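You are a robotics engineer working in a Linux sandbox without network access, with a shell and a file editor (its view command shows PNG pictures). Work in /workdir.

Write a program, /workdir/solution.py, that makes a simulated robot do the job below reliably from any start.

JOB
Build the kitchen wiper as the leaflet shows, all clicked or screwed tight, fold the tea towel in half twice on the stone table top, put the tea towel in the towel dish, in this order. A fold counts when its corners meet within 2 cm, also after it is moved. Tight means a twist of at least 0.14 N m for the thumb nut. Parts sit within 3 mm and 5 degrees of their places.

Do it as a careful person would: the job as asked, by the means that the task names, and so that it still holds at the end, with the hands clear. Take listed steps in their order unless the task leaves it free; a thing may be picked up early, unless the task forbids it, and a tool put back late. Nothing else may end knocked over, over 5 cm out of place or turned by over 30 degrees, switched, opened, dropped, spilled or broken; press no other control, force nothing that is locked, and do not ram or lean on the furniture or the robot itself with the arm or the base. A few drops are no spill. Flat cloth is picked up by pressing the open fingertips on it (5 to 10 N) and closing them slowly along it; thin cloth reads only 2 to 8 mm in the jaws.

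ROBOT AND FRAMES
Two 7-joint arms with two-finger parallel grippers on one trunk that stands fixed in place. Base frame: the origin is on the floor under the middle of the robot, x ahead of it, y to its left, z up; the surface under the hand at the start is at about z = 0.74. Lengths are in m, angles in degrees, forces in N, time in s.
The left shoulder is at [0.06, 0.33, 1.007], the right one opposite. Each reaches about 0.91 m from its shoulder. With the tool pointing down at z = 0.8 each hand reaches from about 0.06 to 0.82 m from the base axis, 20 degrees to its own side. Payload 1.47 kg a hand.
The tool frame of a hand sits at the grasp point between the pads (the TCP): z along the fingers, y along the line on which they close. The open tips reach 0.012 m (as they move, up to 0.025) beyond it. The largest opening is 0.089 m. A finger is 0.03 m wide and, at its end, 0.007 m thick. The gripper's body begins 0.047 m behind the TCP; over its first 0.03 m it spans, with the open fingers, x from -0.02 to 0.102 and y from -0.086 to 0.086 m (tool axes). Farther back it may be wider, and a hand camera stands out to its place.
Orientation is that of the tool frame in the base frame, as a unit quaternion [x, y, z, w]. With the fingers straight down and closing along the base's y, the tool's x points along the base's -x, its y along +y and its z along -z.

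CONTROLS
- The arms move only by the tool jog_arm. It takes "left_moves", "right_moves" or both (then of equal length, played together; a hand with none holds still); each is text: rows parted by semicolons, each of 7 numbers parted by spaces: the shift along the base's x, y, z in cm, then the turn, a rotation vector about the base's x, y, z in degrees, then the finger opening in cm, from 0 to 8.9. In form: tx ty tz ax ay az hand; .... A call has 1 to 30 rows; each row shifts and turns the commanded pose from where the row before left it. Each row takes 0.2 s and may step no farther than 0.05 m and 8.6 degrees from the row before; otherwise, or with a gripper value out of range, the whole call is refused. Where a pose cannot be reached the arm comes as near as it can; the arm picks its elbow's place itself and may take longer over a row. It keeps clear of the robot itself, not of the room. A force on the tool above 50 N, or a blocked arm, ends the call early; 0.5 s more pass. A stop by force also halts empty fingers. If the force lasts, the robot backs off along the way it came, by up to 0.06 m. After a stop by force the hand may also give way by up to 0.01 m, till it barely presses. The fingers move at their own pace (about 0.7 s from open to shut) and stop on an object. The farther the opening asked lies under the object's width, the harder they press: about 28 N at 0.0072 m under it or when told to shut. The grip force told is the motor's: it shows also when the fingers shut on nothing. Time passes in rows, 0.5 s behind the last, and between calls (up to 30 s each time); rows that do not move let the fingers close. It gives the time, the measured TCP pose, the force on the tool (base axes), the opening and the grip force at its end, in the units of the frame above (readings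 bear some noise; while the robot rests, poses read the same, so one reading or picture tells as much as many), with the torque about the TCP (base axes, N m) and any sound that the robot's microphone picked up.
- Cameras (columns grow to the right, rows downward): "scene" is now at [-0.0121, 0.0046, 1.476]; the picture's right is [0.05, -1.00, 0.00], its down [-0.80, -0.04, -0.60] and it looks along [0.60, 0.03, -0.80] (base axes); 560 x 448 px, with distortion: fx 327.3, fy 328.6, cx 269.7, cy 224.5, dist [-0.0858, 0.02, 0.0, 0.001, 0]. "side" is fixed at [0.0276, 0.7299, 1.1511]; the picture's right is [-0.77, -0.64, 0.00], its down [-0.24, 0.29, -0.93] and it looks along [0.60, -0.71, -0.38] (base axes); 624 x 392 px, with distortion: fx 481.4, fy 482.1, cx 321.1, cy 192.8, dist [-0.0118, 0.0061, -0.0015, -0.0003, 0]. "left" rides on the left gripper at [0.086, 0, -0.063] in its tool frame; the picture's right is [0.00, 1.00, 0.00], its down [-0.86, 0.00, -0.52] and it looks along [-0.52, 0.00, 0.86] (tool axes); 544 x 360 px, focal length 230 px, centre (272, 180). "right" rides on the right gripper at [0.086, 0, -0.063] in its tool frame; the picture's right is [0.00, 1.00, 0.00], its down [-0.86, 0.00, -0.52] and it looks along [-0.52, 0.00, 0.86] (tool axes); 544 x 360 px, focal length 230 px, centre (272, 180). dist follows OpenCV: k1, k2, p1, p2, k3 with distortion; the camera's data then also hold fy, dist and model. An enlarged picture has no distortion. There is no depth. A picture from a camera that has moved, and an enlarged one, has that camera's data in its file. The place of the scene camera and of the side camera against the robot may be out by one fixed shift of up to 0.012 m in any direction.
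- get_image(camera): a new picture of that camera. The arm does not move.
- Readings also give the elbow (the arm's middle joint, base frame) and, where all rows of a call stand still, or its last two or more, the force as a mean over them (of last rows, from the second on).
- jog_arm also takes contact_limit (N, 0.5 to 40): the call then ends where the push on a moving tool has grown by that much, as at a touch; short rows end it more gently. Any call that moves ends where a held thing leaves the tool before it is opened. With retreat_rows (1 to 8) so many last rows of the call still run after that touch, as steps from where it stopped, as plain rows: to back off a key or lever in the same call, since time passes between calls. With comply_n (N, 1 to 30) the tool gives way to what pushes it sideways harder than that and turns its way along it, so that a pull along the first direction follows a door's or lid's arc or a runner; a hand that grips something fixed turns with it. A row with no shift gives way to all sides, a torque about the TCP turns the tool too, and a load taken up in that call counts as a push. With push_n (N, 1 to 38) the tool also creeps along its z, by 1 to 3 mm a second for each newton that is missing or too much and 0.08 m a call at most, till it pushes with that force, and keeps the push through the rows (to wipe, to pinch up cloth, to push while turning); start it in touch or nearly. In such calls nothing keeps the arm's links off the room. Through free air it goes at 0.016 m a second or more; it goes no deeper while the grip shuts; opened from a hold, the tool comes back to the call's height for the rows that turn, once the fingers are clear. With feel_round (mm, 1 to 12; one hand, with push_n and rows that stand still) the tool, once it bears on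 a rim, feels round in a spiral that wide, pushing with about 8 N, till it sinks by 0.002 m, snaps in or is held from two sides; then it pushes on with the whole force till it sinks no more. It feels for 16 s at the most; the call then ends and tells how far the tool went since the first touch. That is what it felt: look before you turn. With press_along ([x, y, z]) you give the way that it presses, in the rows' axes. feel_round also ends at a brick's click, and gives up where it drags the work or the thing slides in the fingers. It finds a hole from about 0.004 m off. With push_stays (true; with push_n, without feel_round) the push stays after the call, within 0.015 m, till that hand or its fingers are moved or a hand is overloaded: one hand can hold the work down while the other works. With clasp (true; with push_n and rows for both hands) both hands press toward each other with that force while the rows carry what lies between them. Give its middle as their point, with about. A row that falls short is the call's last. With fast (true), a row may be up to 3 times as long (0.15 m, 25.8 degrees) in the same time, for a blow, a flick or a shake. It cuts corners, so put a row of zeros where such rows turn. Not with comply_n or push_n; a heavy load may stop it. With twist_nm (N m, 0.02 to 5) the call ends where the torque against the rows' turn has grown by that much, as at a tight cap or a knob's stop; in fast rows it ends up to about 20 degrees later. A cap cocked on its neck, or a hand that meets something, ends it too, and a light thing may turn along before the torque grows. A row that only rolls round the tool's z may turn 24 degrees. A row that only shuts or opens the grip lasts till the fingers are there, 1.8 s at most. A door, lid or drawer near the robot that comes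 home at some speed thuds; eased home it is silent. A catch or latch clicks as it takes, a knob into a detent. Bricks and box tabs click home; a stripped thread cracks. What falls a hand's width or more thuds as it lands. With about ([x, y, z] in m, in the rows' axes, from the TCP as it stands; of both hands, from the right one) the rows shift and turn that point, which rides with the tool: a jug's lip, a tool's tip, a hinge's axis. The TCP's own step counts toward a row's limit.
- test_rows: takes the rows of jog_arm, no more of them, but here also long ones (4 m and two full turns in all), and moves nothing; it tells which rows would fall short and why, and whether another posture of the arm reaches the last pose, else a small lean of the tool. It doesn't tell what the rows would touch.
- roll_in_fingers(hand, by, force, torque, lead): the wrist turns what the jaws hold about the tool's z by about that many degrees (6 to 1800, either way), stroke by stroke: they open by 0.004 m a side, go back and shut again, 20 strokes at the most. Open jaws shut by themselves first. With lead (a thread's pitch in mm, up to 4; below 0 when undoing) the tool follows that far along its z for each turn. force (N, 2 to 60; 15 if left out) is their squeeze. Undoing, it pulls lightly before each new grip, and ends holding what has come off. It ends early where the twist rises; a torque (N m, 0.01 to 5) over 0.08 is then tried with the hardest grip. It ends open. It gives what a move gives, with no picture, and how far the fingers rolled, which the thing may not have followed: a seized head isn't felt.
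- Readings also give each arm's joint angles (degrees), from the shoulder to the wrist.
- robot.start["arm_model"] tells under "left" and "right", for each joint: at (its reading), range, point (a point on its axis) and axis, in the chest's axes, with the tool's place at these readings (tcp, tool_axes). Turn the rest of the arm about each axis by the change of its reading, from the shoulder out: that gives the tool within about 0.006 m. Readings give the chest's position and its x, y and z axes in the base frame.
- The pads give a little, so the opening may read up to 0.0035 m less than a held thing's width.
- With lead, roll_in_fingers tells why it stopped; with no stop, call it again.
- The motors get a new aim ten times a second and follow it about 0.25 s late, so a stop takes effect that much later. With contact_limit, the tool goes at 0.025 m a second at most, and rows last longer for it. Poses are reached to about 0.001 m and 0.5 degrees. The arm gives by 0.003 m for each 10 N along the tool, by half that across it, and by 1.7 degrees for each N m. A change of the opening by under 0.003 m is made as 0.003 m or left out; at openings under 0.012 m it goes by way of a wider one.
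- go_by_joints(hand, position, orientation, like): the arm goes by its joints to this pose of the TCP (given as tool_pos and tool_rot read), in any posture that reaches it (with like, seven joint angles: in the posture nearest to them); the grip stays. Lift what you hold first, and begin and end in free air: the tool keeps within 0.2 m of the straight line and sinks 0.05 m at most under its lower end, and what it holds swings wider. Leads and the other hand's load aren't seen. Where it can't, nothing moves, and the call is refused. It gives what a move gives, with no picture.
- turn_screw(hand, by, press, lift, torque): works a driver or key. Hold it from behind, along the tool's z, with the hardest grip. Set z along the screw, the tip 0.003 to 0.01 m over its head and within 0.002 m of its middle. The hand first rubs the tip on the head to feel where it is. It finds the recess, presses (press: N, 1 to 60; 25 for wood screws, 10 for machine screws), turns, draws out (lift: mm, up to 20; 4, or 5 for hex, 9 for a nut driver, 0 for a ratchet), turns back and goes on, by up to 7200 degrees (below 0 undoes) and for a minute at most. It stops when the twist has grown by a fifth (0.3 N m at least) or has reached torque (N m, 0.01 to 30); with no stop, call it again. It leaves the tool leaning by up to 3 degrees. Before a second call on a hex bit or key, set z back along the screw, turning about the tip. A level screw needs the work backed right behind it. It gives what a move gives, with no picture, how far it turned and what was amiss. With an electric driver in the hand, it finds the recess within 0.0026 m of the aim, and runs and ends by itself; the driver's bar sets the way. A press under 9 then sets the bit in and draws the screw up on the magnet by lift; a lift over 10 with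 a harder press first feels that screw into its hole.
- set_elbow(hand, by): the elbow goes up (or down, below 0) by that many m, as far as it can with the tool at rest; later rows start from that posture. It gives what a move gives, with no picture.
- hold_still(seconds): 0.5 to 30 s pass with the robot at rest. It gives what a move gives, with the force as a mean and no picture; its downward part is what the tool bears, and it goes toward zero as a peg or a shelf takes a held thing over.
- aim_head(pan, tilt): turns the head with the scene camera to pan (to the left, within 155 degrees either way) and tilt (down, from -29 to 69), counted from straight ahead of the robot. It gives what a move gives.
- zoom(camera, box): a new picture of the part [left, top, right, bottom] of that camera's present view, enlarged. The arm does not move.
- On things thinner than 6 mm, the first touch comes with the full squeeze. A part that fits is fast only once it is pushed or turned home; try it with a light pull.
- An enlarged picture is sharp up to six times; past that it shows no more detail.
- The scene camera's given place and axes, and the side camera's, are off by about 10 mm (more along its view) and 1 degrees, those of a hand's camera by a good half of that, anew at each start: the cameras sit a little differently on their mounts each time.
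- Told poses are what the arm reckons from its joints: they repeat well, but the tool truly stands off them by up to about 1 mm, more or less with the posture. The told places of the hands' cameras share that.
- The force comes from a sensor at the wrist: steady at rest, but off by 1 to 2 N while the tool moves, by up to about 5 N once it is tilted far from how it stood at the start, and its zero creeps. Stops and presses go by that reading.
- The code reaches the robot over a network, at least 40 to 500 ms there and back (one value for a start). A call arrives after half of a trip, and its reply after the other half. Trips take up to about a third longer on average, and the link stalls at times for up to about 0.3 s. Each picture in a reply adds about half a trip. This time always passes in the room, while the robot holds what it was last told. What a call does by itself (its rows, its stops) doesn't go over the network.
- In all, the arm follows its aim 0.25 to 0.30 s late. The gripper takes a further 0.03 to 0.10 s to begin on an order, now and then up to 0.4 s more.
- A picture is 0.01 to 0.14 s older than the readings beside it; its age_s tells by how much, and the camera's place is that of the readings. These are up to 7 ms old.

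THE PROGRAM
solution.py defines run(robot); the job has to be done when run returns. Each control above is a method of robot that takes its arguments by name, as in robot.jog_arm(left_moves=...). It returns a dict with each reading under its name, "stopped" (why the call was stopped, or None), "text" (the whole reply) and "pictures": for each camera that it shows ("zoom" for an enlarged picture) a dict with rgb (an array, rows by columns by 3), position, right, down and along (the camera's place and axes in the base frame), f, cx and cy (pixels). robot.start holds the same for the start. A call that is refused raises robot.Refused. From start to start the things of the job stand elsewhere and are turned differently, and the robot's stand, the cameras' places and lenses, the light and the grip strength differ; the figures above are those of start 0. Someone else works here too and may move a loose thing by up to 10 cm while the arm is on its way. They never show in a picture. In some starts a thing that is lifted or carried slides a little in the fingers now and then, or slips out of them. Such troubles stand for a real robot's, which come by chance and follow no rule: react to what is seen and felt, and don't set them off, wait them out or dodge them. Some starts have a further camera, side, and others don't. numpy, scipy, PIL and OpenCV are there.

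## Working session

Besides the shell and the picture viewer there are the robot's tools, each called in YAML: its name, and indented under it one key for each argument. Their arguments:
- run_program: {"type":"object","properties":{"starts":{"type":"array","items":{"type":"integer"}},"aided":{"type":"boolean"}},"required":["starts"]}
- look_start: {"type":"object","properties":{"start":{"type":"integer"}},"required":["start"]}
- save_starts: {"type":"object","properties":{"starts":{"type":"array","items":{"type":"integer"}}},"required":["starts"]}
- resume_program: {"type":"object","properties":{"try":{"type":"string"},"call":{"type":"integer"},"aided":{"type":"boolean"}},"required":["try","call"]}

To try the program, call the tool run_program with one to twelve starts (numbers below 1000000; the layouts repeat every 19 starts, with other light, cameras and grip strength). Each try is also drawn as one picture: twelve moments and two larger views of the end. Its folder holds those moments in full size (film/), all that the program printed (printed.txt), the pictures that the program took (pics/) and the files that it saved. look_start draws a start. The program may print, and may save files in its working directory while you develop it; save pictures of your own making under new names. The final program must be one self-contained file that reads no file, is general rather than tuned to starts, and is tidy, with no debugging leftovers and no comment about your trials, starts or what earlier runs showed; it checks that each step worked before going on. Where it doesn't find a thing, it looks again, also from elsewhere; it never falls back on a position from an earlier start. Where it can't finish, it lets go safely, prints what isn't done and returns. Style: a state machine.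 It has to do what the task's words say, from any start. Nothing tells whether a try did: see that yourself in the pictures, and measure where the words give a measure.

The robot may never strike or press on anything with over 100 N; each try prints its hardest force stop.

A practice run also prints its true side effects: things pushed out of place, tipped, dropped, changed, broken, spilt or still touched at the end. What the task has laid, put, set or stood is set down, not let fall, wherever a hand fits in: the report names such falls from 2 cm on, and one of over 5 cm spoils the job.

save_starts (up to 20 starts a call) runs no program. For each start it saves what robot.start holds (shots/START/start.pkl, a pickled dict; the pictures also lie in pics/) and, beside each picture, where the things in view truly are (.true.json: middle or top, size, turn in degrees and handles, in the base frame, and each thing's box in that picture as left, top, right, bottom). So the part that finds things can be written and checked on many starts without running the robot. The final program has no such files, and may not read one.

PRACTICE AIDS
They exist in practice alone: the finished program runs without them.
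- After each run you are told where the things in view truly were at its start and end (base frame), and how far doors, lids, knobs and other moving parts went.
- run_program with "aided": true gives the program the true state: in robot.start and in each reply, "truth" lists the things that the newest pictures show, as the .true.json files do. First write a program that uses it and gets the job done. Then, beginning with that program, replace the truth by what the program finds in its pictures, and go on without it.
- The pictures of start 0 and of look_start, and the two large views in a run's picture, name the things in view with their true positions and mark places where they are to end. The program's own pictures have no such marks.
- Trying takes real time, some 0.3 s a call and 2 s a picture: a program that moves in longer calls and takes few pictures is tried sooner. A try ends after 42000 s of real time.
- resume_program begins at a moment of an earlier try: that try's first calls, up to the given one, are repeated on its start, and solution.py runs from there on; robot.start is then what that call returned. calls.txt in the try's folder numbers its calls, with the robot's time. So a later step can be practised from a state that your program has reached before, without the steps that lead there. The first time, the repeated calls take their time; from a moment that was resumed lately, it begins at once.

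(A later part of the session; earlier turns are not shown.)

```bash
cd /workdir/dev && cat p2_vision.py p3_parts.py
```

```text
# ---------------------------------------------------------------- pictures and outlines

CAMERA_AXES = np.array([[0.0, -0.8565, -0.5162], [1.0, 0.0, 0.0], [0.0, -0.5162, 0.8565]])
NOMINAL_MOUNT = Frame(CAMERA_IN_TOOL, CAMERA_AXES)
NO_ERROR = Frame(np.zeros(3))

# Mixes of red, green and blue that are high on a part and low round it. The table is (1, 1, 1).
RED, YELLOW, BLUE = (1.0, -1.0, 0.0), (0.5, 0.5, -1.0), (-1.2, 0.0, 2.0)
BRIGHT, DARK, STEEL = (0.33, 0.34, 0.33), (-0.33, -0.34, -0.33), (-1.0, 1.0, 0.0)


def ring(radius, z, x=0.0, y=0.0, count=32):
    """Points of a level circle; lengths in mm."""
    angles = np.linspace(0, 2 * np.pi, count, endpoint=False)
    return np.c_[x + radius * np.cos(angles), y + radius * np.sin(angles), np.full(count, z)] * MM


def turned(profile, x=0.0, y=0.0, count=32):
    """A convex solid of revolution from (radius, height) pairs in mm."""
    return np.vstack([ring(radius, z, x, y, count) for radius, z in profile])


def block(xs, ys, zs):
    """The corners of a box; lengths in mm."""
    return np.array(list(itertools.product(xs, ys, zs)), float) * MM


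def gripper_blocks(opening):
    """Boxes round the fingers, their links and the gripper's body, in the tool frame."""
    half, tip = opening / 2 / MM, tip_length(opening) / MM
    blocks = [block((-40, 38), (-45, 45), (-120, -62))]
    for side in (-1, 1):
        blocks.append(block((-16, 16), (side * half, side * (half + 9)), (tip - 60, tip)))
        blocks.append(block((-17, 17), (side * (half + 4), side * (half + 30)), (-70, tip - 40)))
    return blocks


@dataclass
class Shape:
    """Convex solids whose outline shows in a picture, holes in them, and solids that only hide.

    `details` are shapes of another colour on it; they help to place it but need not be seen.
    `play` is how far its pieces may stand off one another.
    """

    solids: list
    mixes: tuple
    holes: list = field(default_factory=list)
    blinds: list = field(default_factory=list)
    details: list = field(default_factory=list)
    play: float = 0.0

    @property
    def points(self):
        return np.vstack(self.solids + self.holes)


def inside_convex(polygon, points, margin):
    """Which points lie in a counter-clockwise convex polygon that is grown by the margin."""
    edges = np.roll(polygon, -1, axis=0) - polygon
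    normals = np.c_[edges[:, 1], -edges[:, 0]] / (np.hypot(*edges.T)[:, None] + 1e-9)
    return (points @ normals.T - (polygon * normals).sum(axis=1)).max(axis=1) < margin


def hull_order(pixels):
    return cv2.convexHull(pixels.astype(np.float32), returnPoints=False)[:, 0]


class View:
    """A picture with its camera's geometry and with colours relative to the table top."""

    def __init__(self, picture, error=NO_ERROR, opening=None, white=None):
        axes = np.array([picture[axis] for axis in ("right", "down", "along")], float).T
        self.told = Frame(np.array(picture["position"], float),
                          Rotation.from_matrix(axes).as_matrix())
        self.camera = self.told @ error
        self.focal = float(picture["f"])
        self.centre = np.array([picture["cx"], picture["cy"]], float) - 0.5
        self.rgb = np.asarray(picture["rgb"])[..., :3].astype(np.float32)
        self.size = np.array(self.rgb.shape[1::-1])
        self.tool = self.told @ NOMINAL_MOUNT.inverse()
        self.blinds = [] if opening is None else [self.tool.world(points)
                                                  for points in gripper_blocks(opening)]
        self.picture, self.opening = picture, opening
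        self.white = self.table_colour() if white is None else white
        self.colour = self.rgb / self.white

    def table_colour(self):
        pixels = cv2.blur(self.rgb, (5, 5))[::4, ::4].reshape(-1, 3) + 1.0
        red, green, blue = pixels.T
        stone = (abs(red / green - 1.05) < 0.14) & (abs(blue / green - 0.89) < 0.13) & (green > 60)
        if stone.mean() < 0.02:
            return np.array([135.0, 130.0, 118.0], np.float32)
        return np.median(pixels[stone], axis=0)

    def project(self, points, camera=None):
        local = (camera or self.camera).local(points)
        return self.centre + self.focal * local[..., :2] / np.maximum(local[..., 2:], 0.005)

    def rays(self, pixels):
        flat = (np.asarray(pixels, float) - self.centre) / self.focal
        return np.concatenate([flat, np.ones_like(flat[..., :1])], axis=-1) @ self.camera.axes.T

    def on_level(self, pixels, z):
        """Where the rays through these pixels meet a level plane."""
        rays = self.rays(pixels)
        return self.camera.pos + rays * (z - self.camera.pos[2]) / np.minimum(rays[..., 2:], -1e-3)

    def pixel_size(self, point):
        return self.camera.local(point)[2] / self.focal

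    def hull(self, points):
        pixels = self.project(points)
        return pixels[hull_order(pixels)]

    def shows(self, pixels, blinds=(), border=2.0):
        """Which pixels lie in the picture and behind neither the gripper nor the blinds."""
        free = np.all((pixels > border) & (pixels < self.size - 1 - border), axis=1)
        for points in [*self.blinds, *blinds]:
            free &= ~inside_convex(self.hull(points), pixels, 3.0)
        return free

    def outline(self, shape, frame, blinds=(), count=260):
        """Points on a shape's visible outline, each as weights of two of the shape's points."""
        pieces = shape.solids + shape.holes
        pixels = self.project(frame.world(shape.points))
        firsts = np.cumsum([0] + [len(piece) for piece in pieces])
        loops = [first + hull_order(pixels[first:last]) for first, last in zip(firsts, firsts[1:])]
        start = np.concatenate(loops)
        end = np.concatenate([np.roll(loop, -1) for loop in loops])
        owner = np.concatenate([np.full(len(loop), index) for index, loop in enumerate(loops)])
        edges = pixels[end] - pixels[start]
        lengths = np.hypot(*edges.T) + 1e-9
        marks = np.cumsum(lengths)
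        along = np.arange(1.0, marks[-1], max(1.5, min(marks[-1] / count, 6.0)))
        edge = np.searchsorted(marks, along)
        share = (1 - (marks[edge] - along) / lengths[edge])[:, None]
        start, end, owner = start[edge], end[edge], owner[edge]
        normals = np.c_[edges[edge, 1], -edges[edge, 0]] / lengths[edge, None]
        normals[owner >= len(shape.solids)] *= -1
        places = self.project(frame.world(shape.points[start] * (1 - share)
                                          + shape.points[end] * share))
        keep = self.shows(places, [*blinds, *map(frame.world, shape.blinds)])
        for index, loop in enumerate(loops[:len(shape.solids)]):
            others = (owner != index) & (owner < len(shape.solids))
            keep &= ~(others & inside_convex(pixels[loop], places, 1.0))
        return start[keep], end[keep], share[keep], places[keep], normals[keep]

    def edges_near(self, places, normals, mixes, reach):
        """Along each normal, the offset and the height of the best step out of the part."""
        blur = max(0.8, reach / 10)
        offsets = np.arange(-math.ceil(reach) - 1, math.ceil(reach) + 1.1, 0.5)
        grid = (places[:, None] + offsets[:, None] * normals[:, None]).astype(np.float32)
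        profiles = cv2.remap(cv2.GaussianBlur(self.colour, (0, 0), blur), grid[..., 0],
                             grid[..., 1], cv2.INTER_LINEAR, borderMode=cv2.BORDER_REPLICATE)
        falls = (profiles[:, :-4] - profiles[:, 4:]) @ np.array(mixes).T
        falls, offsets = falls.max(axis=2) * (blur + 0.7), offsets[2:-2]
        best = np.argmax(falls[:, 1:-1] * (1 - 0.4 * (offsets[1:-1] / reach) ** 2), axis=1) + 1
        before, peak, after = (falls[np.arange(len(best)), best + k] for k in (-1, 0, 1))
        bend = np.minimum(before - 2 * peak + after, -1e-6)
        return offsets[best] + 0.5 * np.clip((before - after) / (2 * bend), -1, 1), peak


@dataclass
class Match:
    """Outline points of a shape and the edges that were found for them in one view."""

    view: View
    points: np.ndarray
    normals: np.ndarray
    targets: np.ndarray
    sought: int
    pixel: float

    @classmethod
    def find(cls, view, shape, frame, reach, blinds=()):
        start, end, share, places, normals = view.outline(shape, frame, blinds)
        points = shape.points[start] * (1 - share) + shape.points[end] * share
        pixel = max(view.pixel_size(frame.world(shape.points.mean(axis=0))), 0.05 * MM)
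        if len(points) == 0:
            return cls(view, points, normals, places, 0, pixel)
        offsets, heights = view.edges_near(places, normals, shape.mixes, max(reach / pixel, 2.0))
        clear = heights > 0.07
        targets = places + offsets[:, None] * normals
        return cls(view, points[clear], normals[clear], targets[clear], len(points), pixel)

    def misses(self, frame, camera=None):
        """How far the outline lies from the edges, in mm."""
        places = self.view.project(frame.world(self.points), camera)
        return ((places - self.targets) * self.normals).sum(axis=1) * self.pixel / MM

    def hits(self, frame, tolerance):
        return int(np.sum(abs(self.misses(frame)) < max(tolerance, 0.9 * self.pixel) / MM))


def nudged(frame, change):
    """The frame shifted (mm) and turned (degrees) about its own origin, in the base's axes."""
    return Frame(frame.pos + np.asarray(change[:3]) * MM, turn_by(change[3:]) @ frame.axes)


ON_TABLE = (30.0, 30.0, 0.0, 0.0, 0.0, 20.0)


def fit_shape(shape, frame, views, freedom=ON_TABLE, reach=4 * MM, blinds=(), tolerance=0.45 * MM):
    """Move a shape until its outline lies on the edges; returns its frame and the share that fits.

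    `freedom` is the expected error of the guess in x, y, z (mm) and about x, y, z (degrees).
    """
    freedom = np.array(freedom, float)
    free = freedom > 0
    guess, values = frame, np.zeros(free.sum())

    def placed(values):
        change = np.zeros(6)
        change[free] = values
        return nudged(guess, change)

    def residuals(values):
        frame = placed(values)
        return np.concatenate([match.misses(frame) for match in matches]
                              + [0.5 * values / freedom[free]])

    for span in np.geomspace(reach, 0.7 * MM + shape.play, 4):
        outlines = [Match.find(view, shape, frame, span, blinds) for view in views]
        if sum(len(match.points) for match in outlines) < 12:
            return frame, 0.0
        matches = outlines + [Match.find(view, detail, frame, span, blinds)
                              for view in views for detail in shape.details]
        values = optimize.least_squares(residuals, values, loss="cauchy", max_nfev=25,
                                        f_scale=span / MM / 4).x
        frame = placed(values)
    return frame, sum(m.hits(frame, tolerance + shape.play) for m in outlines) / sum(m.sought for m in outlines)


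def follow_shape(shape, frame, view, freedom=ON_TABLE, blinds=(), least_merit=0.6):
    """The frame of a known thing that may have moved a little, or None if it is not there."""
    best, best_merit = None, least_merit
    for slack in (1, 2.5, 6):
        found, merit = fit_shape(shape, frame, [view], slack * np.array(freedom), slack * 3.5 * MM, blinds, MM)
        if merit > best_merit:
            best, best_merit = found, merit + 0.03
        if merit > 0.85:
            break
    log("  follow", round(best_merit - 0.03, 2), slack, round(merit, 2), (found.pos - frame.pos) * 1000, rotation_vector(found.axes @ frame.axes.T).round(1))
    draw(view, [(shape, best or found, blinds)], f"look{COUNT[0]}.png")
    return best


# ---------------------------------------------------------------- the wiper's parts
# All parts have z = 0 at their underside. In the head's frame x runs along the head and y
# towards the end of the handle. Lengths in this section are in mm.

STUDS, PEGS = (-24, 24), (-108, -68, 68, 108)
PAD_PEGS, EYE = (102, 138), 186


def rounded_section(y, half_width, bottom, top, radius):
    """A cross-section of the handle, with rounded corners."""
    return np.array([[side * (half_width - radius + radius * math.cos(angle)), y,
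                      level + way * radius * math.sin(angle)]
                     for side in (-1, 1) for way, level in ((-1, bottom + radius), (1, top - radius))
                     for angle in np.radians([0, 30, 60, 90])]) * MM


def stud(x, bottom):
    return turned([(2.9, bottom), (2.9, 32.5), (1.8, 34)], x, count=12)


def peg(x, bottom):
    return turned([(3, bottom), (3, 25), (2.2, 25.8)], x, count=12)


HEAD_PLATE = np.vstack([block((-120, 120), (-15, 15), (1, 6)), block((-119, 119), (-14, 14), (0, 7))])
SEATED_BAR = np.vstack([block((-120, 120), (-14.5,), (11, 19)), block((-120, 120), (14.5,), (18, 19))])
STRIP_LIP = block((-120.5, 120.5), (15, 20), (0, 11))
HANDLE_SOLIDS = [
    np.vstack([block((-36.9, 36.9), (-14.5, 14.3), (19.3, 24)), block((-11, 11), (44.8,), (19.3, 24))]),
    np.vstack([rounded_section(y, 10.6, 8.5, 24, 1.5) for y in (36.8, 68)]),
    np.vstack([rounded_section(y, half, 0, 24, 5.5)
               for y, half in ((62, 11.2), (100, 16.9), (140.5, 16.9), (171.6, 13.6))]),
    turned([(16, 0), (16, 15.6)], 0, EYE)]


@dataclass(frozen=True, eq=False)
class Kind:
    """A kind of part: how it looks, where its body is, and how it is gripped."""

    name: str
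    count: int
    shape: Shape
    body: list
    colour: str
    height: float
    grip_width: float
    grip_point: tuple = (0, 0)
    grip_floor: float = 0.8
    grip_offsets: tuple = (0, -9, 9)
    long_axis: float = None
    grip_yaw: float = 0
    reversible: bool = False
    shaded_shape: Shape = None

    @property
    def close_shape(self):
        """Its look on the work, in the shade of the hand."""
        return self.shaded_shape or self.shape

    @property
    def is_round(self):
        return self.long_axis is None

    def tops(self):
        """Points that cover the top of each of its solids."""
        points = []
        for solid in self.body:
            outline = solid[hull_order(solid[:, :2] / MM), :2]
            grid = np.stack(np.meshgrid(*(np.linspace(low, high, math.ceil((high - low) / 0.003) + 1)
                                          for low, high in zip(outline.min(axis=0), outline.max(axis=0)))), axis=-1)
            grid = np.vstack([outline, grid.reshape(-1, 2)])
            grid = grid[inside_convex(outline / MM, grid / MM, 0.1)]
            points.append(np.c_[grid, np.full(len(grid), solid[:, 2].max())])
        return np.vstack(points)


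def round_kind(name, count, profile, mixes, colour, shape=None, **grip):
    solid = turned(profile)
    radii, heights = zip(*profile)
    return Kind(name, count, shape or Shape([solid], mixes), [solid], colour, max(heights),
                2 * max(radii), **grip)


ALONG_BAR = (0, -35, 35, -70, 70)
HEAD = Kind("wiper head", 1,
            Shape([HEAD_PLATE] + [peg(x, 7) for x in PEGS], (RED,), blinds=[stud(x, 7) for x in STUDS],
< truncated lines 338-351 >
...LE = Kind("wiper handle", 1,
              Shape(HANDLE_SOLIDS, (RED,), [ring(3.7, 24, x) for x in STUDS] + [ring(7.9, 15.5, 0, EYE)]),
              HANDLE_SOLIDS, "red", 20, 34, grip_point=(0, 120), grip_floor=4, long_axis=90, grip_yaw=90)
BUTTON = round_kind("black button", 4, [(7.9, 0), (7.9, 8.8), (6, 10.8)], (DARK,), "black", grip_floor=2)
NUT = round_kind("thumb nut", 2, [(10.65, 0), (10.65, 12)], (YELLOW,), "yellow",
                 shaded_shape=Shape([turned([(10.65, 0), (10.65, 12)])], (YELLOW, STEEL, DARK)))
PAD = round_kind("grip pad", 2, [(12.5, 0), (12.5, 8), (10.7, 9.8)], ((-2, 0, 2), DARK), "blue")
EYELET_SOLIDS = [turned([(7, 0), (7.6, 0.8), (7.6, 10)]), turned([(10.8, 10), (10.8, 17.4), (10.2, 18)])]
EYELET = round_kind("hanging eyelet", 1, [(10.8, 0), (10.8, 18)], (), "white", grip_floor=11.5,
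                    shape=Shape([ring(10.75, 17.6)], (BRIGHT,), [ring(4.4, 17)]),
                    shaded_shape=Shape(EYELET_SOLIDS, (BRIGHT, DARK, STEEL)))
KINDS = (HEAD, STRIP, BAR, HANDLE, BUTTON, NUT, PAD, EYELET)


@dataclass(eq=False)
class Part:
    kind: Kind
    frame: Frame
    merit: float = 0.0

    @property
    def middle(self):
        return self.frame.world(np.array([*self.kind.grip_point, self.kind.height / 2]) * MM)

    @property
    def solids(self):
        return [self.frame.world(points) for points in self.kind.body]

    @property
    def tops(self):
        return self.frame.world(self.kind.tops)

    def covers(self, point):
        return np.hypot(*(self.tops - point)[:, :2].T).min() < 4 * MM


@dataclass(frozen=True, eq=False)
class Seat:
    """A step of the leaflet: a part's place on the head, and the turns that it may have there.

    `entry` is the height over that place at which the part first meets its pegs, and `rest` the
    greatest height at which it is on them. `aside` is where to hold it so that the hand camera
    can see past it, and `press_at` where the fingers can press on it without meeting the handle.
    """

    kind: Kind
    place: tuple
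    turns: tuple
    entry: float
    rest: float
    aside: tuple = (0, 0, 0)
    press_at: tuple = (0, 0, 0)

    def frames(self, head):
        return [head @ Frame.level(np.array(self.place) * MM, turn) for turn in self.turns]

    @property
    def solids(self):
        return Part(self.kind, self.frames(NO_ERROR)[0]).solids


ANY_TURN = (0, 90, 180, 270)
SEATS = [Seat(STRIP, (0, 0, 7), (0,), 27, 3, (0, -48, 0)),
         Seat(BAR, (0, 0, 11), (0, 180), 23, 8, (0, -48, 0)),
         *(Seat(BUTTON, (x, 0, 19), (90, 270), 7, 3.5) for x in (-68, 68, -108, 108)),
         Seat(HANDLE, (0, 0, 0), (0,), 15, 3, (0, -110, 25)),
         *(Seat(NUT, (x, 0, 24), ANY_TURN, 10, 8) for x in STUDS),
         *(Seat(PAD, (0, y, 24), (90, 270), 5, 3) for y in PAD_PEGS),
         Seat(EYELET, (0, EYE, 6), (90, 270), 10, 7.5, press_at=(0, 6, 0))]
HANDLE_STEP = [seat.kind for seat in SEATS].index(HANDLE)


def work_kind(count):
    """The wiper after so many steps, known by the outline of its uppermost long parts."""
    if count == 0:
        return HEAD
    added = [solid for seat in SEATS[:count] for solid in seat.solids]
    small = [solid for seat in SEATS[:count] if seat.kind.is_round for solid in seat.solids]
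    posts = [stud(x, 11) for x in STUDS] + [peg(x, 11) for x in PEGS]
    wiper = replace(HEAD, name="wiper", body=HEAD.body + added, grip_floor=21)
    if count == 1:
        shape = Shape([block((-120.5, 120.5), (-28, 17), (11,)), added[1]], (BLUE,), blinds=posts,
                      details=[Shape([peg(x, 11) for x in PEGS], (RED,))])
        return replace(wiper, shape=shape, colour="blue", height=11, reversible=False)
    if count <= HANDLE_STEP:
        details = [Shape([stud(x, 19) for x in STUDS], (STEEL,)), Shape(small, (DARK,))][:1 + bool(small)]
        return replace(wiper, shape=Shape([SEATED_BAR], (RED,), blinds=posts + small, details=details), height=19)
    shape = Shape([SEATED_BAR] + HANDLE_SOLIDS, (RED,), blinds=posts + small,
                  details=[Shape(small[:4], (DARK,))], play=1.5 * MM)
    if count == HANDLE_STEP + 1:
        return replace(wiper, shape=shape, height=20, long_axis=90, grip_floor=26, reversible=False)
    return replace(HANDLE, name="wiper", body=wiper.body, shape=shape)


WORK_KINDS = [work_kind(count) for count in range(len(SEATS) + 1)]


def bearer_shape(step):
    """The outline of what bears the seat of a step; the handle has some play on the studs."""
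    whole = WORK_KINDS[step].shape
    if step <= HANDLE_STEP:
        return whole
    if SEATS[step].kind is NUT:
        return replace(whole, solids=[SEATED_BAR], blinds=whole.blinds + HANDLE_SOLIDS, play=0.0)
    return Shape(HANDLE_SOLIDS, (RED,), blinds=whole.blinds + [SEATED_BAR])


# ---------------------------------------------------------------- finding things


def disc(radius):
    span = np.arange(-math.ceil(radius), math.ceil(radius) + 1)
    return (np.hypot(*np.meshgrid(span, span)) <= radius).astype(np.uint8)


class Plan:
    """A view redrawn as seen from straight above; rows run along x and columns along y."""

    def __init__(self, view, low, high, z, step=MM, blinds=()):
        self.view, self.low, self.z, self.step = view, np.array(low[:2], float), z, step
        rows, columns = (np.arange(a, b, step) for a, b in zip(low[:2], high[:2]))
        points = np.stack(np.broadcast_arrays(rows[:, None], columns, z), axis=-1)
        u, v = np.moveaxis(view.project(points).astype(np.float32), -1, 0)
        free = np.full(view.rgb.shape[:2], 255, np.uint8)
        for blind in [*view.blinds, *blinds]:
            cv2.fillConvexPoly(free, np.clip(view.hull(blind), -2e4, 2e4).astype(np.int32), 0)
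        rays = points - view.camera.pos
        steep = -rays[..., 2] > 0.45 * np.hypot(rays[..., 0], rays[..., 1])
        self.seen = steep & (cv2.remap(free, u, v, cv2.INTER_LINEAR) == 255)
        shrink = max(0.5, 0.4 * step / view.pixel_size(view.on_level(view.size / 2, z)))
        self.raw = cv2.remap(cv2.GaussianBlur(view.colour, (0, 0), shrink), u, v, cv2.INTER_LINEAR)
        self.colour = self.raw / self.bare_top()

    def bare_top(self):
        """The colour that the table top has at each place, shadows included."""
        red, green, blue = np.moveaxis(self.raw, -1, 0)
        stone = self.seen & (green > 0.62) & (abs(red - green) < 0.08) & (abs(blue - green + 0.03) < 0.1)
        size = (int(0.07 / self.step) | 1,) * 2
        weight = stone.astype(np.float32)
        total = cv2.blur(self.raw * weight[..., None], size)
        return (total + 0.02) / (cv2.blur(weight, size)[..., None] + 0.02)

    def point(self, column, row):
        return np.array([*(self.low + self.step * np.array([row, column])), self.z])

    def points(self, mask):
        return np.c_[self.low + self.step * np.argwhere(mask), np.full(int(mask.sum()), self.z)]

    def pixels(self, points):
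        return ((np.asarray(points)[..., :2] - self.low) / self.step)[..., ::-1]

    def mask(self, colour):
        red, green, blue = np.moveaxis(self.colour, -1, 0)
        if colour == "red":
            found = (red - green > 0.3) & (green - blue < 0.28) & (red > 1.45 * green)
        elif colour == "yellow":
            found = (green - blue > 0.28) & (red > 0.97 * green)
        elif colour == "blue":
            found = blue - red > 0.09 + 0.05 * green
        elif colour == "green":
            found = (green - red > 0.055 * (green + 0.1)) & (green - blue > 0.11 * (green + 0.1)) & (green < 0.8)
        elif colour == "dull":
            found = (green < 0.68) & (red < green + 0.06)
        elif colour == "black":
            found = (self.colour.max(axis=2) < 0.58) & (red < green + 0.1) & (blue > 0.8 * green)
        else:
            found = self.white_rings()
        return found & self.seen

    def white_rings(self):
        """Discs round the places where a bright ring encloses a darker hole."""
        light = self.colour[..., 2] * 0.5 + self.colour[..., 1] * 0.5
        scale = MM / self.step
        hole, inner, outer = (np.pad(disc(r * scale), math.ceil(10 * scale) - math.ceil(r * scale))
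                              .astype(np.float32) for r in (3, 6, 10))
        band = (outer - inner) / (outer - inner).sum()
        rim = cv2.filter2D(light, -1, band)
        unevenness = np.sqrt(np.maximum(cv2.filter2D(light ** 2, -1, band) - rim ** 2, 0))
        depth = rim - cv2.filter2D(light, -1, hole / hole.sum())
        tint = cv2.filter2D(abs(self.colour[..., 0] - self.colour[..., 2]), -1, band)
        cores = (rim > 1.04) & (depth > 0.2 + unevenness) & (tint < 0.2)
        return cv2.dilate(cores.astype(np.uint8), disc(9 * scale)) > 0


def blobs(mask, smallest, largest=np.inf):
    """The connected patches of a mask whose area in pixels lies between the bounds."""
    count, labels, stats, _ = cv2.connectedComponentsWithStats(mask.astype(np.uint8))
    return [labels == index for index in range(1, count)
            if smallest <= stats[index, cv2.CC_STAT_AREA] <= largest]


def round_guesses(kind, plan):
    radius = kind.grip_width / 2 * MM / plan.step
    mask = cv2.morphologyEx(plan.mask(kind.colour).astype(np.uint8), cv2.MORPH_CLOSE, disc(radius / 3))
    mask = cv2.morphologyEx(mask, cv2.MORPH_OPEN, disc(radius / 2))
    for blob in blobs(mask, 1.2 * radius ** 2, 9 * radius ** 2):
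        yield Frame.level(at_height(plan.points(blob).mean(axis=0), TABLE_Z))


def main_directions(plan, blob):
    """The bearings of a patch's long axis and of its longest straight sides."""
    points = plan.points(blob)[:, :2]
    directions = [bearing(np.linalg.eigh(np.cov(points.T))[1][:, 1])]
    contour = max(cv2.findContours(blob.astype(np.uint8), cv2.RETR_EXTERNAL, cv2.CHAIN_APPROX_NONE)[0], key=len)
    corners = cv2.approxPolyDP(contour, 6 * MM / plan.step, True)[:, 0, ::-1] * plan.step
    for side in sorted(np.roll(corners, 1, axis=0) - corners, key=np.linalg.norm, reverse=True)[:6]:
        if np.linalg.norm(side) > 0.06 and all(abs(wrap(bearing(side) - known, 180)) > 4 for known in directions):
            directions.append(bearing(side))
    return directions


def long_guesses(kind, plan):
    """Slide the part's footprint over each large patch of its colour."""
    mask = cv2.morphologyEx(plan.mask(kind.colour).astype(np.uint8), cv2.MORPH_CLOSE, disc(2 * MM / plan.step))
    half = round(0.21 / plan.step)
    for blob in blobs(mask, 0.0025 / plan.step ** 2):
        signs = np.where(blob, 1.0, -1.0 * (plan.seen & (mask == 0))).astype(np.float32)
        left, top, width, height = cv2.boundingRect(blob.astype(np.uint8))
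        signs = np.pad(signs, 2 * half)[top:top + height + 4 * half, left:left + width + 4 * half]
        guesses = []
        for direction, flip in itertools.product(main_directions(plan, blob), (0, 180)):
            turn = Frame.level([0, 0, 0], direction - kind.long_axis + flip)
            footprint = np.zeros((2 * half + 1,) * 2, np.uint8)
            for solid in kind.shape.solids:
                pixels = turn.world(solid)[:, 1::-1] / plan.step + half
                cv2.fillConvexPoly(footprint, pixels[hull_order(pixels)].round().astype(np.int32), 1)
            stencil = 1.5 * footprint - 0.5 * cv2.dilate(footprint, disc(8 * MM / plan.step))
            scores = cv2.matchTemplate(signs, stencil.astype(np.float32), cv2.TM_CCORR)
            _, score, _, (column, row) = cv2.minMaxLoc(scores / abs(stencil).sum())
            place = plan.point(left + column - half, top + row - half)
            guesses.append((score, Frame(at_height(place, TABLE_Z), turn.axes)))
        guesses.sort(key=lambda guess: -guess[0])
        for score, frame in guesses[:1 if kind.long_axis else 4]:
            if score > max(0.42, guesses[0][0] - 0.15):
                yield frame


def has_studs(view, frame):
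    """Tells the head, with two grey studs among its red pegs, from the clamp bar."""
    def redness(xs):
        pixels = view.project(frame.world(block(xs, (0,), (11, 14, 17))))
        columns, rows = pixels[view.shows(pixels)].round().astype(int).T
        red, green, _ = view.colour[rows, columns].T
        return np.mean((red - green) / (red + green + 0.1)) if len(rows) else np.nan
    return bool(redness(PEGS) - redness(STUDS) > 0.17)


def find_parts(view, kinds, low, high, blinds=(), freedom=ON_TABLE):
    """The parts of these kinds that the view shows between two corners of the table."""
    found, plans = [], {}
    for kind in kinds:
        z = TABLE_Z + (kind.height if kind is EYELET or not kind.is_round else kind.height / 2) * MM
        style = (round(z / 0.01), MM if kind.is_round else 2 * MM)
        if style not in plans:
            plans[style] = Plan(view, low, high, z, style[1], blinds)
        guesses = (round_guesses if kind.is_round else long_guesses)(kind, plans[style])
        parts = [Part(kind, *fit_shape(kind.shape, guess, [view], freedom,
                                       (2.5 if kind.is_round else 6) * MM, blinds)) for guess in guesses]
        for part in sorted(parts, key=lambda part: -part.merit):
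            repeated = any(other.kind is kind and distance(other.middle, part.middle) < 0.02 for other in found)
            mistaken = kind in (HEAD, BAR) and has_studs(view, part.frame) != (kind is HEAD)
            if part.merit > 0.5 and not repeated and not mistaken:
                found.append(part)
    return found


def mount_error(parts, views, measured=False):
    """How a hand camera really sits, so that all its views agree on where the parts lie.

    The parts' places are solved for as well, unless they have been measured before.
    """
    matches = []
    for (index, part), view in itertools.product(enumerate(parts), views):
        frame, merit = fit_shape(part.kind.shape, part.frame, [view], (20, 20, 15, 0.7, 0.7, 10), 12 * MM)
        match = Match.find(view, part.kind.shape, frame, MM)
        if merit > 0.6 and len(match.points) > 60:
            matches.append((index, match))

    def misses(values):
        error = nudged(NO_ERROR, values[:6])
        placed = [nudged(part.frame, [0, 0, 0, 0, 0, 0] if measured else [x, y, 0, 0, 0, yaw])
                  for part, (x, y, yaw) in zip(parts, values[6:].reshape(-1, 3))]
        return np.concatenate([match.misses(placed[index], match.view.told @ error) for index, match in matches]
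                              + [0.01 * values])

    if len({match.view.told.pos.tobytes() for _, match in matches}) < (2 if measured else 3):
        raise Setback("too few clear views to find out how the hand camera sits")
    values = optimize.least_squares(misses, np.zeros(6 + 3 * len(parts)), loss="soft_l1").x
    result = optimize.least_squares(misses, values, loss="cauchy", f_scale=0.5)
    if np.median(abs(result.fun)) > 0.6:
        raise Setback("the views of the hand camera do not agree")
    return nudged(NO_ERROR, result.x[:6])
```

```bash
cd /workdir/dev && cat p4_bench.py p5_hands.py
```

```text
# ---------------------------------------------------------------- the table and its other things

TABLE_LOW, TABLE_HIGH = np.array([0.18, -0.80]), np.array([1.0, 0.72])
PARTS_LOW = np.array([0.18, -0.42])
LEAFLET_WIDTH, LEAFLET_HEIGHT = 0.42, 0.30


class Eye:
    """A hand camera, with what is known of its mount and of its colours."""

    def __init__(self, arm):
        self.arm, self.error, self.white = arm, NO_ERROR, None
        picture = arm.body.robot.start["pictures"][arm.side]
        self.size = np.array(np.shape(picture["rgb"])[1::-1], float)
        self.focal = float(picture["f"])

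    def take(self, box):
        reply = self.arm.body.call("zoom", camera=self.arm.side, box=[round(side) for side in box])
        return View(reply["pictures"]["zoom"], self.error, self.arm.width, self.white)

    def look(self, points, margin=0.01):
        """An enlarged picture of the points and of a margin round them."""
        camera = self.arm.pose @ NOMINAL_MOUNT @ self.error
        offsets = block((-1, 1), (-1, 1), (0,)) / MM * margin
        local = camera.local((np.asarray(points)[:, None] + offsets).reshape(-1, 3))
        pixels = np.clip(self.size / 2 + self.focal * local[:, :2] / np.maximum(local[:, 2:], 0.01), 0, self.size)
        half = self.size / 2 * max(0.17, *np.ptp(pixels, axis=0) / self.size)
        middle = np.clip((pixels.min(axis=0) + pixels.max(axis=0)) / 2, half, self.size - half)
        return self.take([*(middle - half), *(middle + half)])

    def look_round(self):
        """Three enlarged pictures that cover what the open fingers leave free."""
        boxes = ((0, 0, 0.55, 0.7), (0.45, 0, 1, 0.7), (0.22, 0.33, 0.78, 1))
        return [self.take(np.tile(self.size, 2) * box) for box in boxes]

    def corrected(self, views):
        return [View(view.picture, self.error, view.opening, self.white) for view in views]


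def raised_points(views):
    """Points in space, from the features that two views from different places share."""
    sift, points = cv2.SIFT_create(contrastThreshold=0.02), []
    features = [sift.detectAndCompute(np.clip(view.colour[..., 1] * 140, 0, 255).astype(np.uint8), None)
                for view in views]
    for (a, (keys_a, codes_a)), (b, (keys_b, codes_b)) in itertools.combinations(zip(views, features), 2):
        base = b.camera.pos - a.camera.pos
        if np.linalg.norm(base) < 0.05 or min(len(keys_a), len(keys_b)) < 2:
            continue
        for best, second in cv2.BFMatcher().knnMatch(codes_a, codes_b, 2):
            if best.distance < 0.8 * second.distance:
                ray_a, ray_b = a.rays(keys_a[best.queryIdx].pt), b.rays(keys_b[best.trainIdx].pt)
                depths = np.linalg.lstsq(np.c_[ray_a, -ray_b], base, rcond=None)[0]
                if depths.min() > 0.1 and np.linalg.norm(depths[0] * ray_a - depths[1] * ray_b - base) < 3 * MM:
                    points.append(a.camera.pos + depths[0] * ray_a)
    return np.reshape(points, (-1, 3))


@dataclass
class Leaflet:
    """The leaning sheet. Its frame lies on its lower edge, with x pointing away from the robot."""

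    foot: Frame
    slope: float

    @classmethod
    def find(cls, views):
        points = raised_points(views) - TABLE_Z * UP
        points = points[(points[:, 2] > 0.03) & (points[:, 2] < 0.4) & (abs(points[:, 0] - 0.8) < 0.4)]
        if len(points) < 30:
            raise Setback("the leaflet was not found")
        terms = np.c_[np.ones(len(points)), points[:, 1:]]
        plane = [np.median(points[:, 0]), 0, 0]
        for scale in (0.02, 0.004):
            plane = optimize.least_squares(lambda plane: terms @ plane - points[:, 0], plane,
                                           loss="cauchy", f_scale=scale).x
        y = np.median(points[abs(terms @ plane - points[:, 0]) < 4 * MM, 1])
        foot = Frame.level([plane[0] + plane[1] * y, y, TABLE_Z], -math.degrees(math.atan(plane[1])))
        return cls(foot, plane[2]).centred(views)

    def centred(self, views):
        """The same plane, with its middle between the edges where the sheet is brighter than the table."""
        step = 2 * MM
        across, up = np.meshgrid(np.arange(-0.36, 0.36, step), np.arange(0.006, 0.07, step))
        points = self.foot.world(np.stack([self.slope * up, across, up], axis=-1))
        rises = 0.0
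        for view in views:
            pixels = view.project(points).astype(np.float32)
            light = cv2.remap(view.colour.min(axis=2), pixels[..., 0], pixels[..., 1], cv2.INTER_LINEAR)
            light[~view.shows(pixels.reshape(-1, 2)).reshape(up.shape)] = np.nan
            light = np.clip(light, 0.9, 1.3)
            rises = rises + np.nansum(light[:, 4:] - light[:, :-4], axis=0)
        width = round(LEAFLET_WIDTH / step)
        middle = across[0, 2 + np.argmax(rises[:-width] - rises[width:])] + LEAFLET_WIDTH / 2
        return Leaflet(Frame(self.foot.world([0, middle, 0]), self.foot.axes), self.slope)

    def sheet(self, columns=2, rows=2):
        across, up = np.meshgrid(np.linspace(-0.52, 0.52, columns) * LEAFLET_WIDTH, np.linspace(0, LEAFLET_HEIGHT, rows))
        return self.foot.world(np.c_[self.slope * up.ravel(), across.ravel(), up.ravel()])

    def kept_away(self, pose, gap=0.16):
        """The pose, drawn back so far that the hand and its load can turn freely."""
        ahead, across, _ = self.foot.local(pose.pos)
        if abs(across) > LEAFLET_WIDTH / 2 + gap or ahead < -gap:
            return pose
        return pose.shifted(-(ahead + gap) * self.foot.axes[:, 0])


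def table_edge(views, low, high, axis, inwards):
    """Where between two corners all views show the floor giving way to the top, going along an axis."""
    step, rises, counts = 2 * MM, 0.0, 0.0
    for view in views:
        plan = Plan(view, low, high, TABLE_Z, step)
        light, seen = (np.moveaxis(layer, axis, 0) for layer in (plan.raw.sum(axis=2), plan.seen.astype(np.uint8)))
        light = np.log(ndimage.uniform_filter1d(light, 25, axis=1) + 0.3)
        seen = ndimage.minimum_filter(seen, (7, 25))[2:-2]
        rises = rises + (np.clip(inwards * (light[4:] - light[:-4]), -0.12, 0.12) * seen).sum(axis=1)
        counts = counts + seen.sum(axis=1)
    return low[axis] + step * (2 + int(np.argmax(rises / (counts + 200))))


def towel_mask(plan):
    """The green of the towel, together with the pale stripes in it."""
    green = cv2.morphologyEx(plan.mask("green").astype(np.uint8), cv2.MORPH_OPEN, disc(2 * MM / plan.step))
    green = np.any([np.zeros_like(green), *blobs(green, 0.00012 / plan.step ** 2)], axis=0)
    dull = plan.mask("dull") & (ndimage.distance_transform_edt(~green) < 0.025 / plan.step)
    cloth = cv2.morphologyEx((dull | green).astype(np.uint8), cv2.MORPH_CLOSE, disc(0.009 / plan.step))
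    return np.any([np.zeros_like(dull), *blobs(ndimage.binary_fill_holes(cloth), 0.001 / plan.step ** 2)], axis=0)


def carved(views, mask_of, levels, blinds, step=4 * MM):
    """The points at these heights that lie within a thing's outline in nearly all views."""
    points = []
    for level in levels:
        plans = [Plan(view, TABLE_LOW, TABLE_HIGH, TABLE_Z + level, step, blinds) for view in views]
        inside = np.sum([mask_of(plan) & plan.seen for plan in plans], axis=0)
        seen = np.sum([plan.seen for plan in plans], axis=0)
        solid = cv2.morphologyEx(((inside >= 2) & (inside >= 0.8 * seen)).astype(np.uint8), cv2.MORPH_OPEN, disc(1))
        patches = blobs(solid, 0.001 / step ** 2)
        if patches:
            points.append(plans[0].points(max(patches, key=np.sum)))
    return np.vstack([np.zeros((0, 3)), *points])


def dish_mask(plan):
    dark = cv2.morphologyEx((plan.mask("black") & ~towel_mask(plan)).astype(np.uint8), cv2.MORPH_OPEN, disc(2))
    return ndimage.binary_fill_holes(cv2.morphologyEx(dark, cv2.MORPH_CLOSE, disc(0.02 / plan.step)))


def merged(sightings, least_merit=0.8):
    """The parts that several views agree on, each where its closest views put it."""
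    groups = []
    for part, pixel in sorted(sightings, key=lambda sighting: sighting[1] / sighting[0].merit ** 4):
        for group in groups:
            if group[0].kind is part.kind and distance(group[0].middle, part.middle) < 0.012:
                group.append(part)
                break
        else:
            groups.append([part])
    groups.sort(key=lambda group: (group[0].kind.is_round, -sum(part.merit - least_merit + 0.15 for part in group)))
    parts = []
    for group in groups:
        part = group[0]
        wanted = sum(other.kind is part.kind for other in parts) < part.kind.count
        if wanted and max(other.merit for other in group) > least_merit and not any(other.covers(part.middle) for other in parts):
            parts.append(part)
    return parts


def gaps_to_boxes(points, boxes):
    """How far each point is from the nearest of the boxes, which are given by their corners."""
    return np.min([np.linalg.norm(np.maximum(np.maximum(box.min(axis=0) - points, points - box.max(axis=0)), 0), axis=1)
                   for box in boxes], axis=0)


class Bench:
    """What is known of the things on the table."""

    def __init__(self):
        self.parts = []
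        self.work = None
        self.leaflet = None
        self.front = self.left_end = None
        self.towel = self.dish = np.zeros((0, 3))

    @property
    def things(self):
        return self.parts + ([self.work] if self.work else [])

    @property
    def blinds(self):
        return [self.leaflet.sheet()]

    def obstacles(self, *ignored, sheet=True, towel=True):
        """Points on the tops of everything that stands on the table."""
        return np.vstack([self.dish] + [self.towel] * towel + [self.leaflet.sheet(60, 45)] * sheet
                         + [part.tops for part in self.things if part not in ignored])


# ---------------------------------------------------------------- picking up and putting down

TRAVEL_Z = 0.83
HOVER = 0.045
SQUEEZE, JAW_PLAY = 0.008, 0.013
PARKING = {"left": tool_frame([0.36, 0.42, 1.05], 100), "right": tool_frame([0.36, -0.45, 1.05], 100)}
NEAREST, SPARE_REACH = 0.21, 0.008


def hand_blocks(opening):
    """Boxes that hold the whole hand with its camera, in the tool frame."""
    half, tip = opening / 2 / MM, tip_length(opening) / MM
    blocks = [block((-20, 102), (-45, 45), (-77, -47)), block((-42, 110), (-55, 55), (-250, -77))]
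    for side, (thickness, top, bottom) in itertools.product(
            (-1, 1), ((7.5, tip - 22, tip), (15, tip - 45, tip - 22), (32, -77, tip - 45))):
        blocks.append(block((-15, 15), (side * half, side * (half + thickness)), (top, bottom)))
    return blocks


def hand_gaps(tool, opening, points):
    """How far the points that are near the hand lie from it."""
    near = points[np.hypot(*(points - tool.pos)[:, :2].T) < 0.25]
    return np.append(gaps_to_boxes(tool.local(near), hand_blocks(opening)), 0.1)


def can_take(arm, tool, spare=SPARE_REACH):
    return arm.spare_reach(tool) > spare and distance(tool.pos, arm.shoulder) > NEAREST


def grips(arm, kind):
    return -min(4, kind.grip_width / 2) < arm.width / MM - kind.grip_width < 2


@dataclass
class Grasp:
    """A way to grip a part: the hand, its pose, and the part's frame as seen from the tool."""

    part: Part
    arm: Arm
    tool: Frame
    held: Frame
    opening: float
    cost: float
    fits: bool = False

    def tool_for(self, frame):
        return frame @ self.held.inverse()

    @property
    def frame(self):
        """Where the held part is now."""
        return self.arm.pose @ self.held


def grasp_pose(part, yaw, lean, along):
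    """The tool's pose with its lowest edge just over the table and the part between the pads."""
    kind = part.kind
    point = part.middle + along * MM * heading(yaw)
    tool = tool_frame(np.zeros(3), yaw, lean_towards(yaw + 180, lean))
    corner = tool.world([-0.015, 0, tip_length(kind.grip_width * MM)])
    place = at_height(point, part.frame.pos[2] + kind.grip_floor * MM) + 0.015 * (1 - lean / 45) * heading(yaw)
    return tool.shifted(place - corner)


class Hands:
    """Moves the hands over the table, and parts with them."""

    def __init__(self, body, bench):
        self.body, self.bench = body, bench
        self.eyes = {arm: Eye(arm) for arm in body.arms}
        self.load = None

    def waypoints(self, arm, goal, height):
        start = Frame(at_height(arm.aim.pos, max(height, arm.aim.pos[2])), arm.aim.axes)
        end = Frame(at_height(goal.pos, max(height, goal.pos[2])), goal.axes)
        leaflet = self.bench.leaflet
        poses = [arm.aim, start, *(map(leaflet.kept_away, (start, end)) if leaflet else ()), end, goal]
        return [pose for before, pose in zip(poses, poses[1:-1])
                if np.linalg.norm(pose.pos - before.pos) > 2 * MM] + [goal]

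    def park(self, arm):
        if np.linalg.norm(arm.aim.pos - PARKING[arm.side].pos) > 0.02:
            arm.reach(*self.waypoints(arm, PARKING[arm.side], 0.9))

    def go(self, arm, goal, opening=None):
        """Travel with an empty hand, above everything on the table."""
        self.park(self.body.other(arm))
        first, *others = self.waypoints(arm, goal, TRAVEL_Z)
        if others and arm.aim.pos[2] < TRAVEL_Z - 0.025:
            arm.reach(first)
            arm.reach(*others, opening=opening)
        else:
            arm.reach(first, *others, opening=opening)

    def grasps(self, part, arm, awkward=False):
        """The grasps that the arm can reach without touching anything else, best first.

        An awkward grasp may lean, take the part off its middle or brush the towel.
        """
        kind, obstacles, found = part.kind, self.bench.obstacles(part, towel=not awkward), []
        obstacles = obstacles[np.hypot(*(obstacles - part.middle)[:, :2].T) < (0.25 if awkward else 0.15)]
        yaws = range(0, 360, 10) if kind.is_round else [part.frame.yaw + kind.grip_yaw + turn for turn in (0, 180)]
        ways = [(lean, along) for lean in range(0, 61, 5) for along in kind.grip_offsets
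                if lean == 0 or along == 0 or kind.grip_offsets is ALONG_BAR] if awkward else [(0, 0)]
        for yaw, (lean, along) in itertools.product(yaws, ways):
            tool = grasp_pose(part, yaw, lean, along)
            if not (can_take(arm, tool) and can_take(arm, tool.raised(HOVER), 0.0)):
                continue
            for play in (JAW_PLAY, JAW_PLAY / 2):
                opening = kind.grip_width * MM + play
                gap = hand_gaps(tool, opening, obstacles).min()
                if gap > 2 * MM:
                    frame = Frame.level(part.frame.pos, yaw) if kind.is_round else part.frame
                    brushed = np.sum(hand_gaps(tool, opening, self.bench.towel) < 2 * MM)
                    cost = (max(0, 8 - gap / MM) + (JAW_PLAY - play) / MM + lean / 3 + abs(along) / 10
                            + brushed / 3 + abs(arm.roll(tool) - 180) / 90)
                    found.append(Grasp(part, arm, tool, tool.inverse() @ frame, opening, cost))
        return sorted(found, key=lambda grasp: grasp.cost)

    def look_at(self, arm, part, shape, blinds=()):
        """Measure a part anew from where the hand is, searching round it if it has been moved."""
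        blinds = [*blinds, *self.bench.blinds]
        for _ in range(2):
            view = self.eyes[arm].look(part.frame.world(shape.points), 0.012)
            frame = follow_shape(shape, part.frame, view, ON_TABLE, blinds)
            part.frame = frame or self.search(arm, part, blinds)
            if frame:
                break

    def search(self, arm, part, blinds):
        """The frame of the part of that kind nearest to where it was, other than those known elsewhere."""
        span = 0.14 if part.kind.is_round else 0.3
        found = [new for view in self.eyes[arm].look_round()
                 for new in find_parts(view, [part.kind], part.middle - span, part.middle + span, blinds)
                 if new.merit > (0.6 if part is self.bench.work else 0.8)
                 and not any(other.covers(new.middle) for other in self.bench.things if other is not part)]
        if not found:
            raise Lost(f"the {part.kind.name} is no longer where it was")
        new = min(found, key=lambda new: distance(new.middle, part.middle))
        if part.kind.reversible and abs(wrap(new.frame.yaw - part.frame.yaw)) > 90:
            return new.frame @ Frame.level([0, 0, 0], 180)
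        return new.frame

    def pick(self, part, choose):
        """Look at the part from just above, grip it and check the grip; `choose` gives the grasp."""
        grasp = choose(part)
        for _ in range(4):
            self.go(grasp.arm, grasp.tool.raised(HOVER), grasp.opening)
            self.look_at(grasp.arm, part, part.kind.shape)
            before, grasp = grasp, choose(part)
            if grasp.arm is before.arm and np.linalg.norm(grasp.tool.pos - before.tool.pos) < 0.008 \
                    and np.linalg.norm(rotation_vector(grasp.tool.axes @ before.tool.axes.T)) < 25:
                break
        else:
            raise Lost(f"the {part.kind.name} does not stay where it is")
        arm = grasp.arm
        arm.reach(grasp.tool.raised(HOVER - 0.008), opening=grasp.opening)
        if arm.lower(grasp.tool, 5) > 2 * MM:
            raise Lost(f"the fingers met something on their way to the {part.kind.name}")
        arm.stay(opening=max(0.0, part.kind.grip_width * MM - SQUEEZE))
        if not grips(arm, part.kind):
            raise Lost(f"the fingers missed the {part.kind.name}")
        part.frame = grasp.tool @ grasp.held
        x, _, z = arm.pose.local(part.frame.pos)
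        grasp.held = Frame(np.array([x, grasp.held.pos[1], z]), grasp.held.axes)
        self.load = grasp
        self.move_load(arm.poses_between(arm.aim, arm.aim.raised(0.008), 0.005))
        if not part.kind.is_round:
            self.measure_hold()

    def move_load(self, poses):
        grasp = self.load
        stopped = self.body.play({grasp.arm: poses})["stopped"]
        if not grips(grasp.arm, grasp.part.kind):
            grasp.part.frame = Frame.level(at_height(grasp.frame.pos, TABLE_Z), grasp.frame.yaw)
            raise Lost(f"the {grasp.part.kind.name} slipped out of the fingers")
        if stopped or not grasp.arm.has_arrived():
            raise Setback(f"the {grasp.part.kind.name} did not get where it was carried")

    def measure_hold(self):
        """Measure how the held part sits between the fingers; it may have slid.

        A round part looks the same whether it has slid down or sideways, so it is gripped anew then.
        """
        grasp = self.load
        kind = grasp.part.kind
        view = self.eyes[grasp.arm].look(grasp.frame.world(kind.close_shape.points), 0.008)
        freedom = (2, 2, 0, 0, 0, 0) if kind.is_round else (2, 2, 0.7, 1, 1, 1)
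        frame = follow_shape(kind.close_shape, grasp.frame, view, freedom, least_merit=0.45)
        if frame is None or (kind.is_round and distance(frame.pos, grasp.frame.pos) > 2 * MM):
            raise Setback(f"the {kind.name} does not sit well in the fingers")
        grasp.held = grasp.arm.pose.inverse() @ frame

    def carry(self, frame):
        """Carry the held part to this frame, only just above whatever lies under its way."""
        grasp = self.load
        arm, kind, goal = grasp.arm, grasp.part.kind, grasp.tool_for(frame)
        obstacles = self.bench.obstacles(grasp.part, sheet=False)
        tree = spatial.cKDTree(obstacles[:, :2])
        fingertips = block((-15, 15), (-kind.grip_width / 2 - 8, kind.grip_width / 2 + 8), (24,))
        load = np.vstack([grasp.held.world(kind.tops[::7]), fingertips])
        floor = arm.aim.pos[2] - ((arm.aim @ grasp.held).pos[2] - TABLE_Z)
        poses = [arm.aim] + arm.path(self.waypoints(arm, goal, 0.0), 0.02)
        tops = [obstacles[list(set().union(*tree.query_ball_point(pose.world(load)[:, :2], 0.014))), 2]
                .max(initial=TABLE_Z) for pose in poses]
        heights = np.array(tops) + floor - TABLE_Z + 0.008
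        heights[0] = max(heights[0], arm.aim.pos[2])
        heights = ndimage.maximum_filter1d(heights, 3)
        poses = [Frame(at_height(pose.pos, z), pose.axes) for pose, z in zip(poses, heights)]
        poses = [arm.aim, poses[0], *poses, poses[-1], goal]
        self.move_load([row for a, b in zip(poses, poses[1:]) for row in arm.poses_between(a, b, 0.03)])

    def let_go(self):
        grasp, self.load = self.load, None
        grasp.arm.stay(opening=max(grasp.part.kind.grip_width * MM + JAW_PLAY / 2, 0.013))

    def put_down(self, frame):
        """Set the held part down on the table."""
        grasp = self.load
        self.carry(frame.raised(0.01))
        grasp.arm.lower(grasp.tool_for(frame).raised(-0.5 * MM), 4)
        grasp.part.frame = frame
        self.let_go()
        grasp.arm.reach(grasp.arm.aim.raised(HOVER))

    def get_clear(self, arm):
        """Set down whatever is caught in the fingers, and rise from the table."""
        if arm.holds_something:
            arm.lower(Frame(at_height(arm.aim.pos, TABLE_Z + tip_length(arm.width)), arm.aim.axes), 4)
            arm.stay(opening=max(arm.width + JAW_PLAY / 2, 0.013))
        if arm.pose.pos[2] < TRAVEL_Z:
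            arm.back_off(TRAVEL_Z - arm.pose.pos[2])
```

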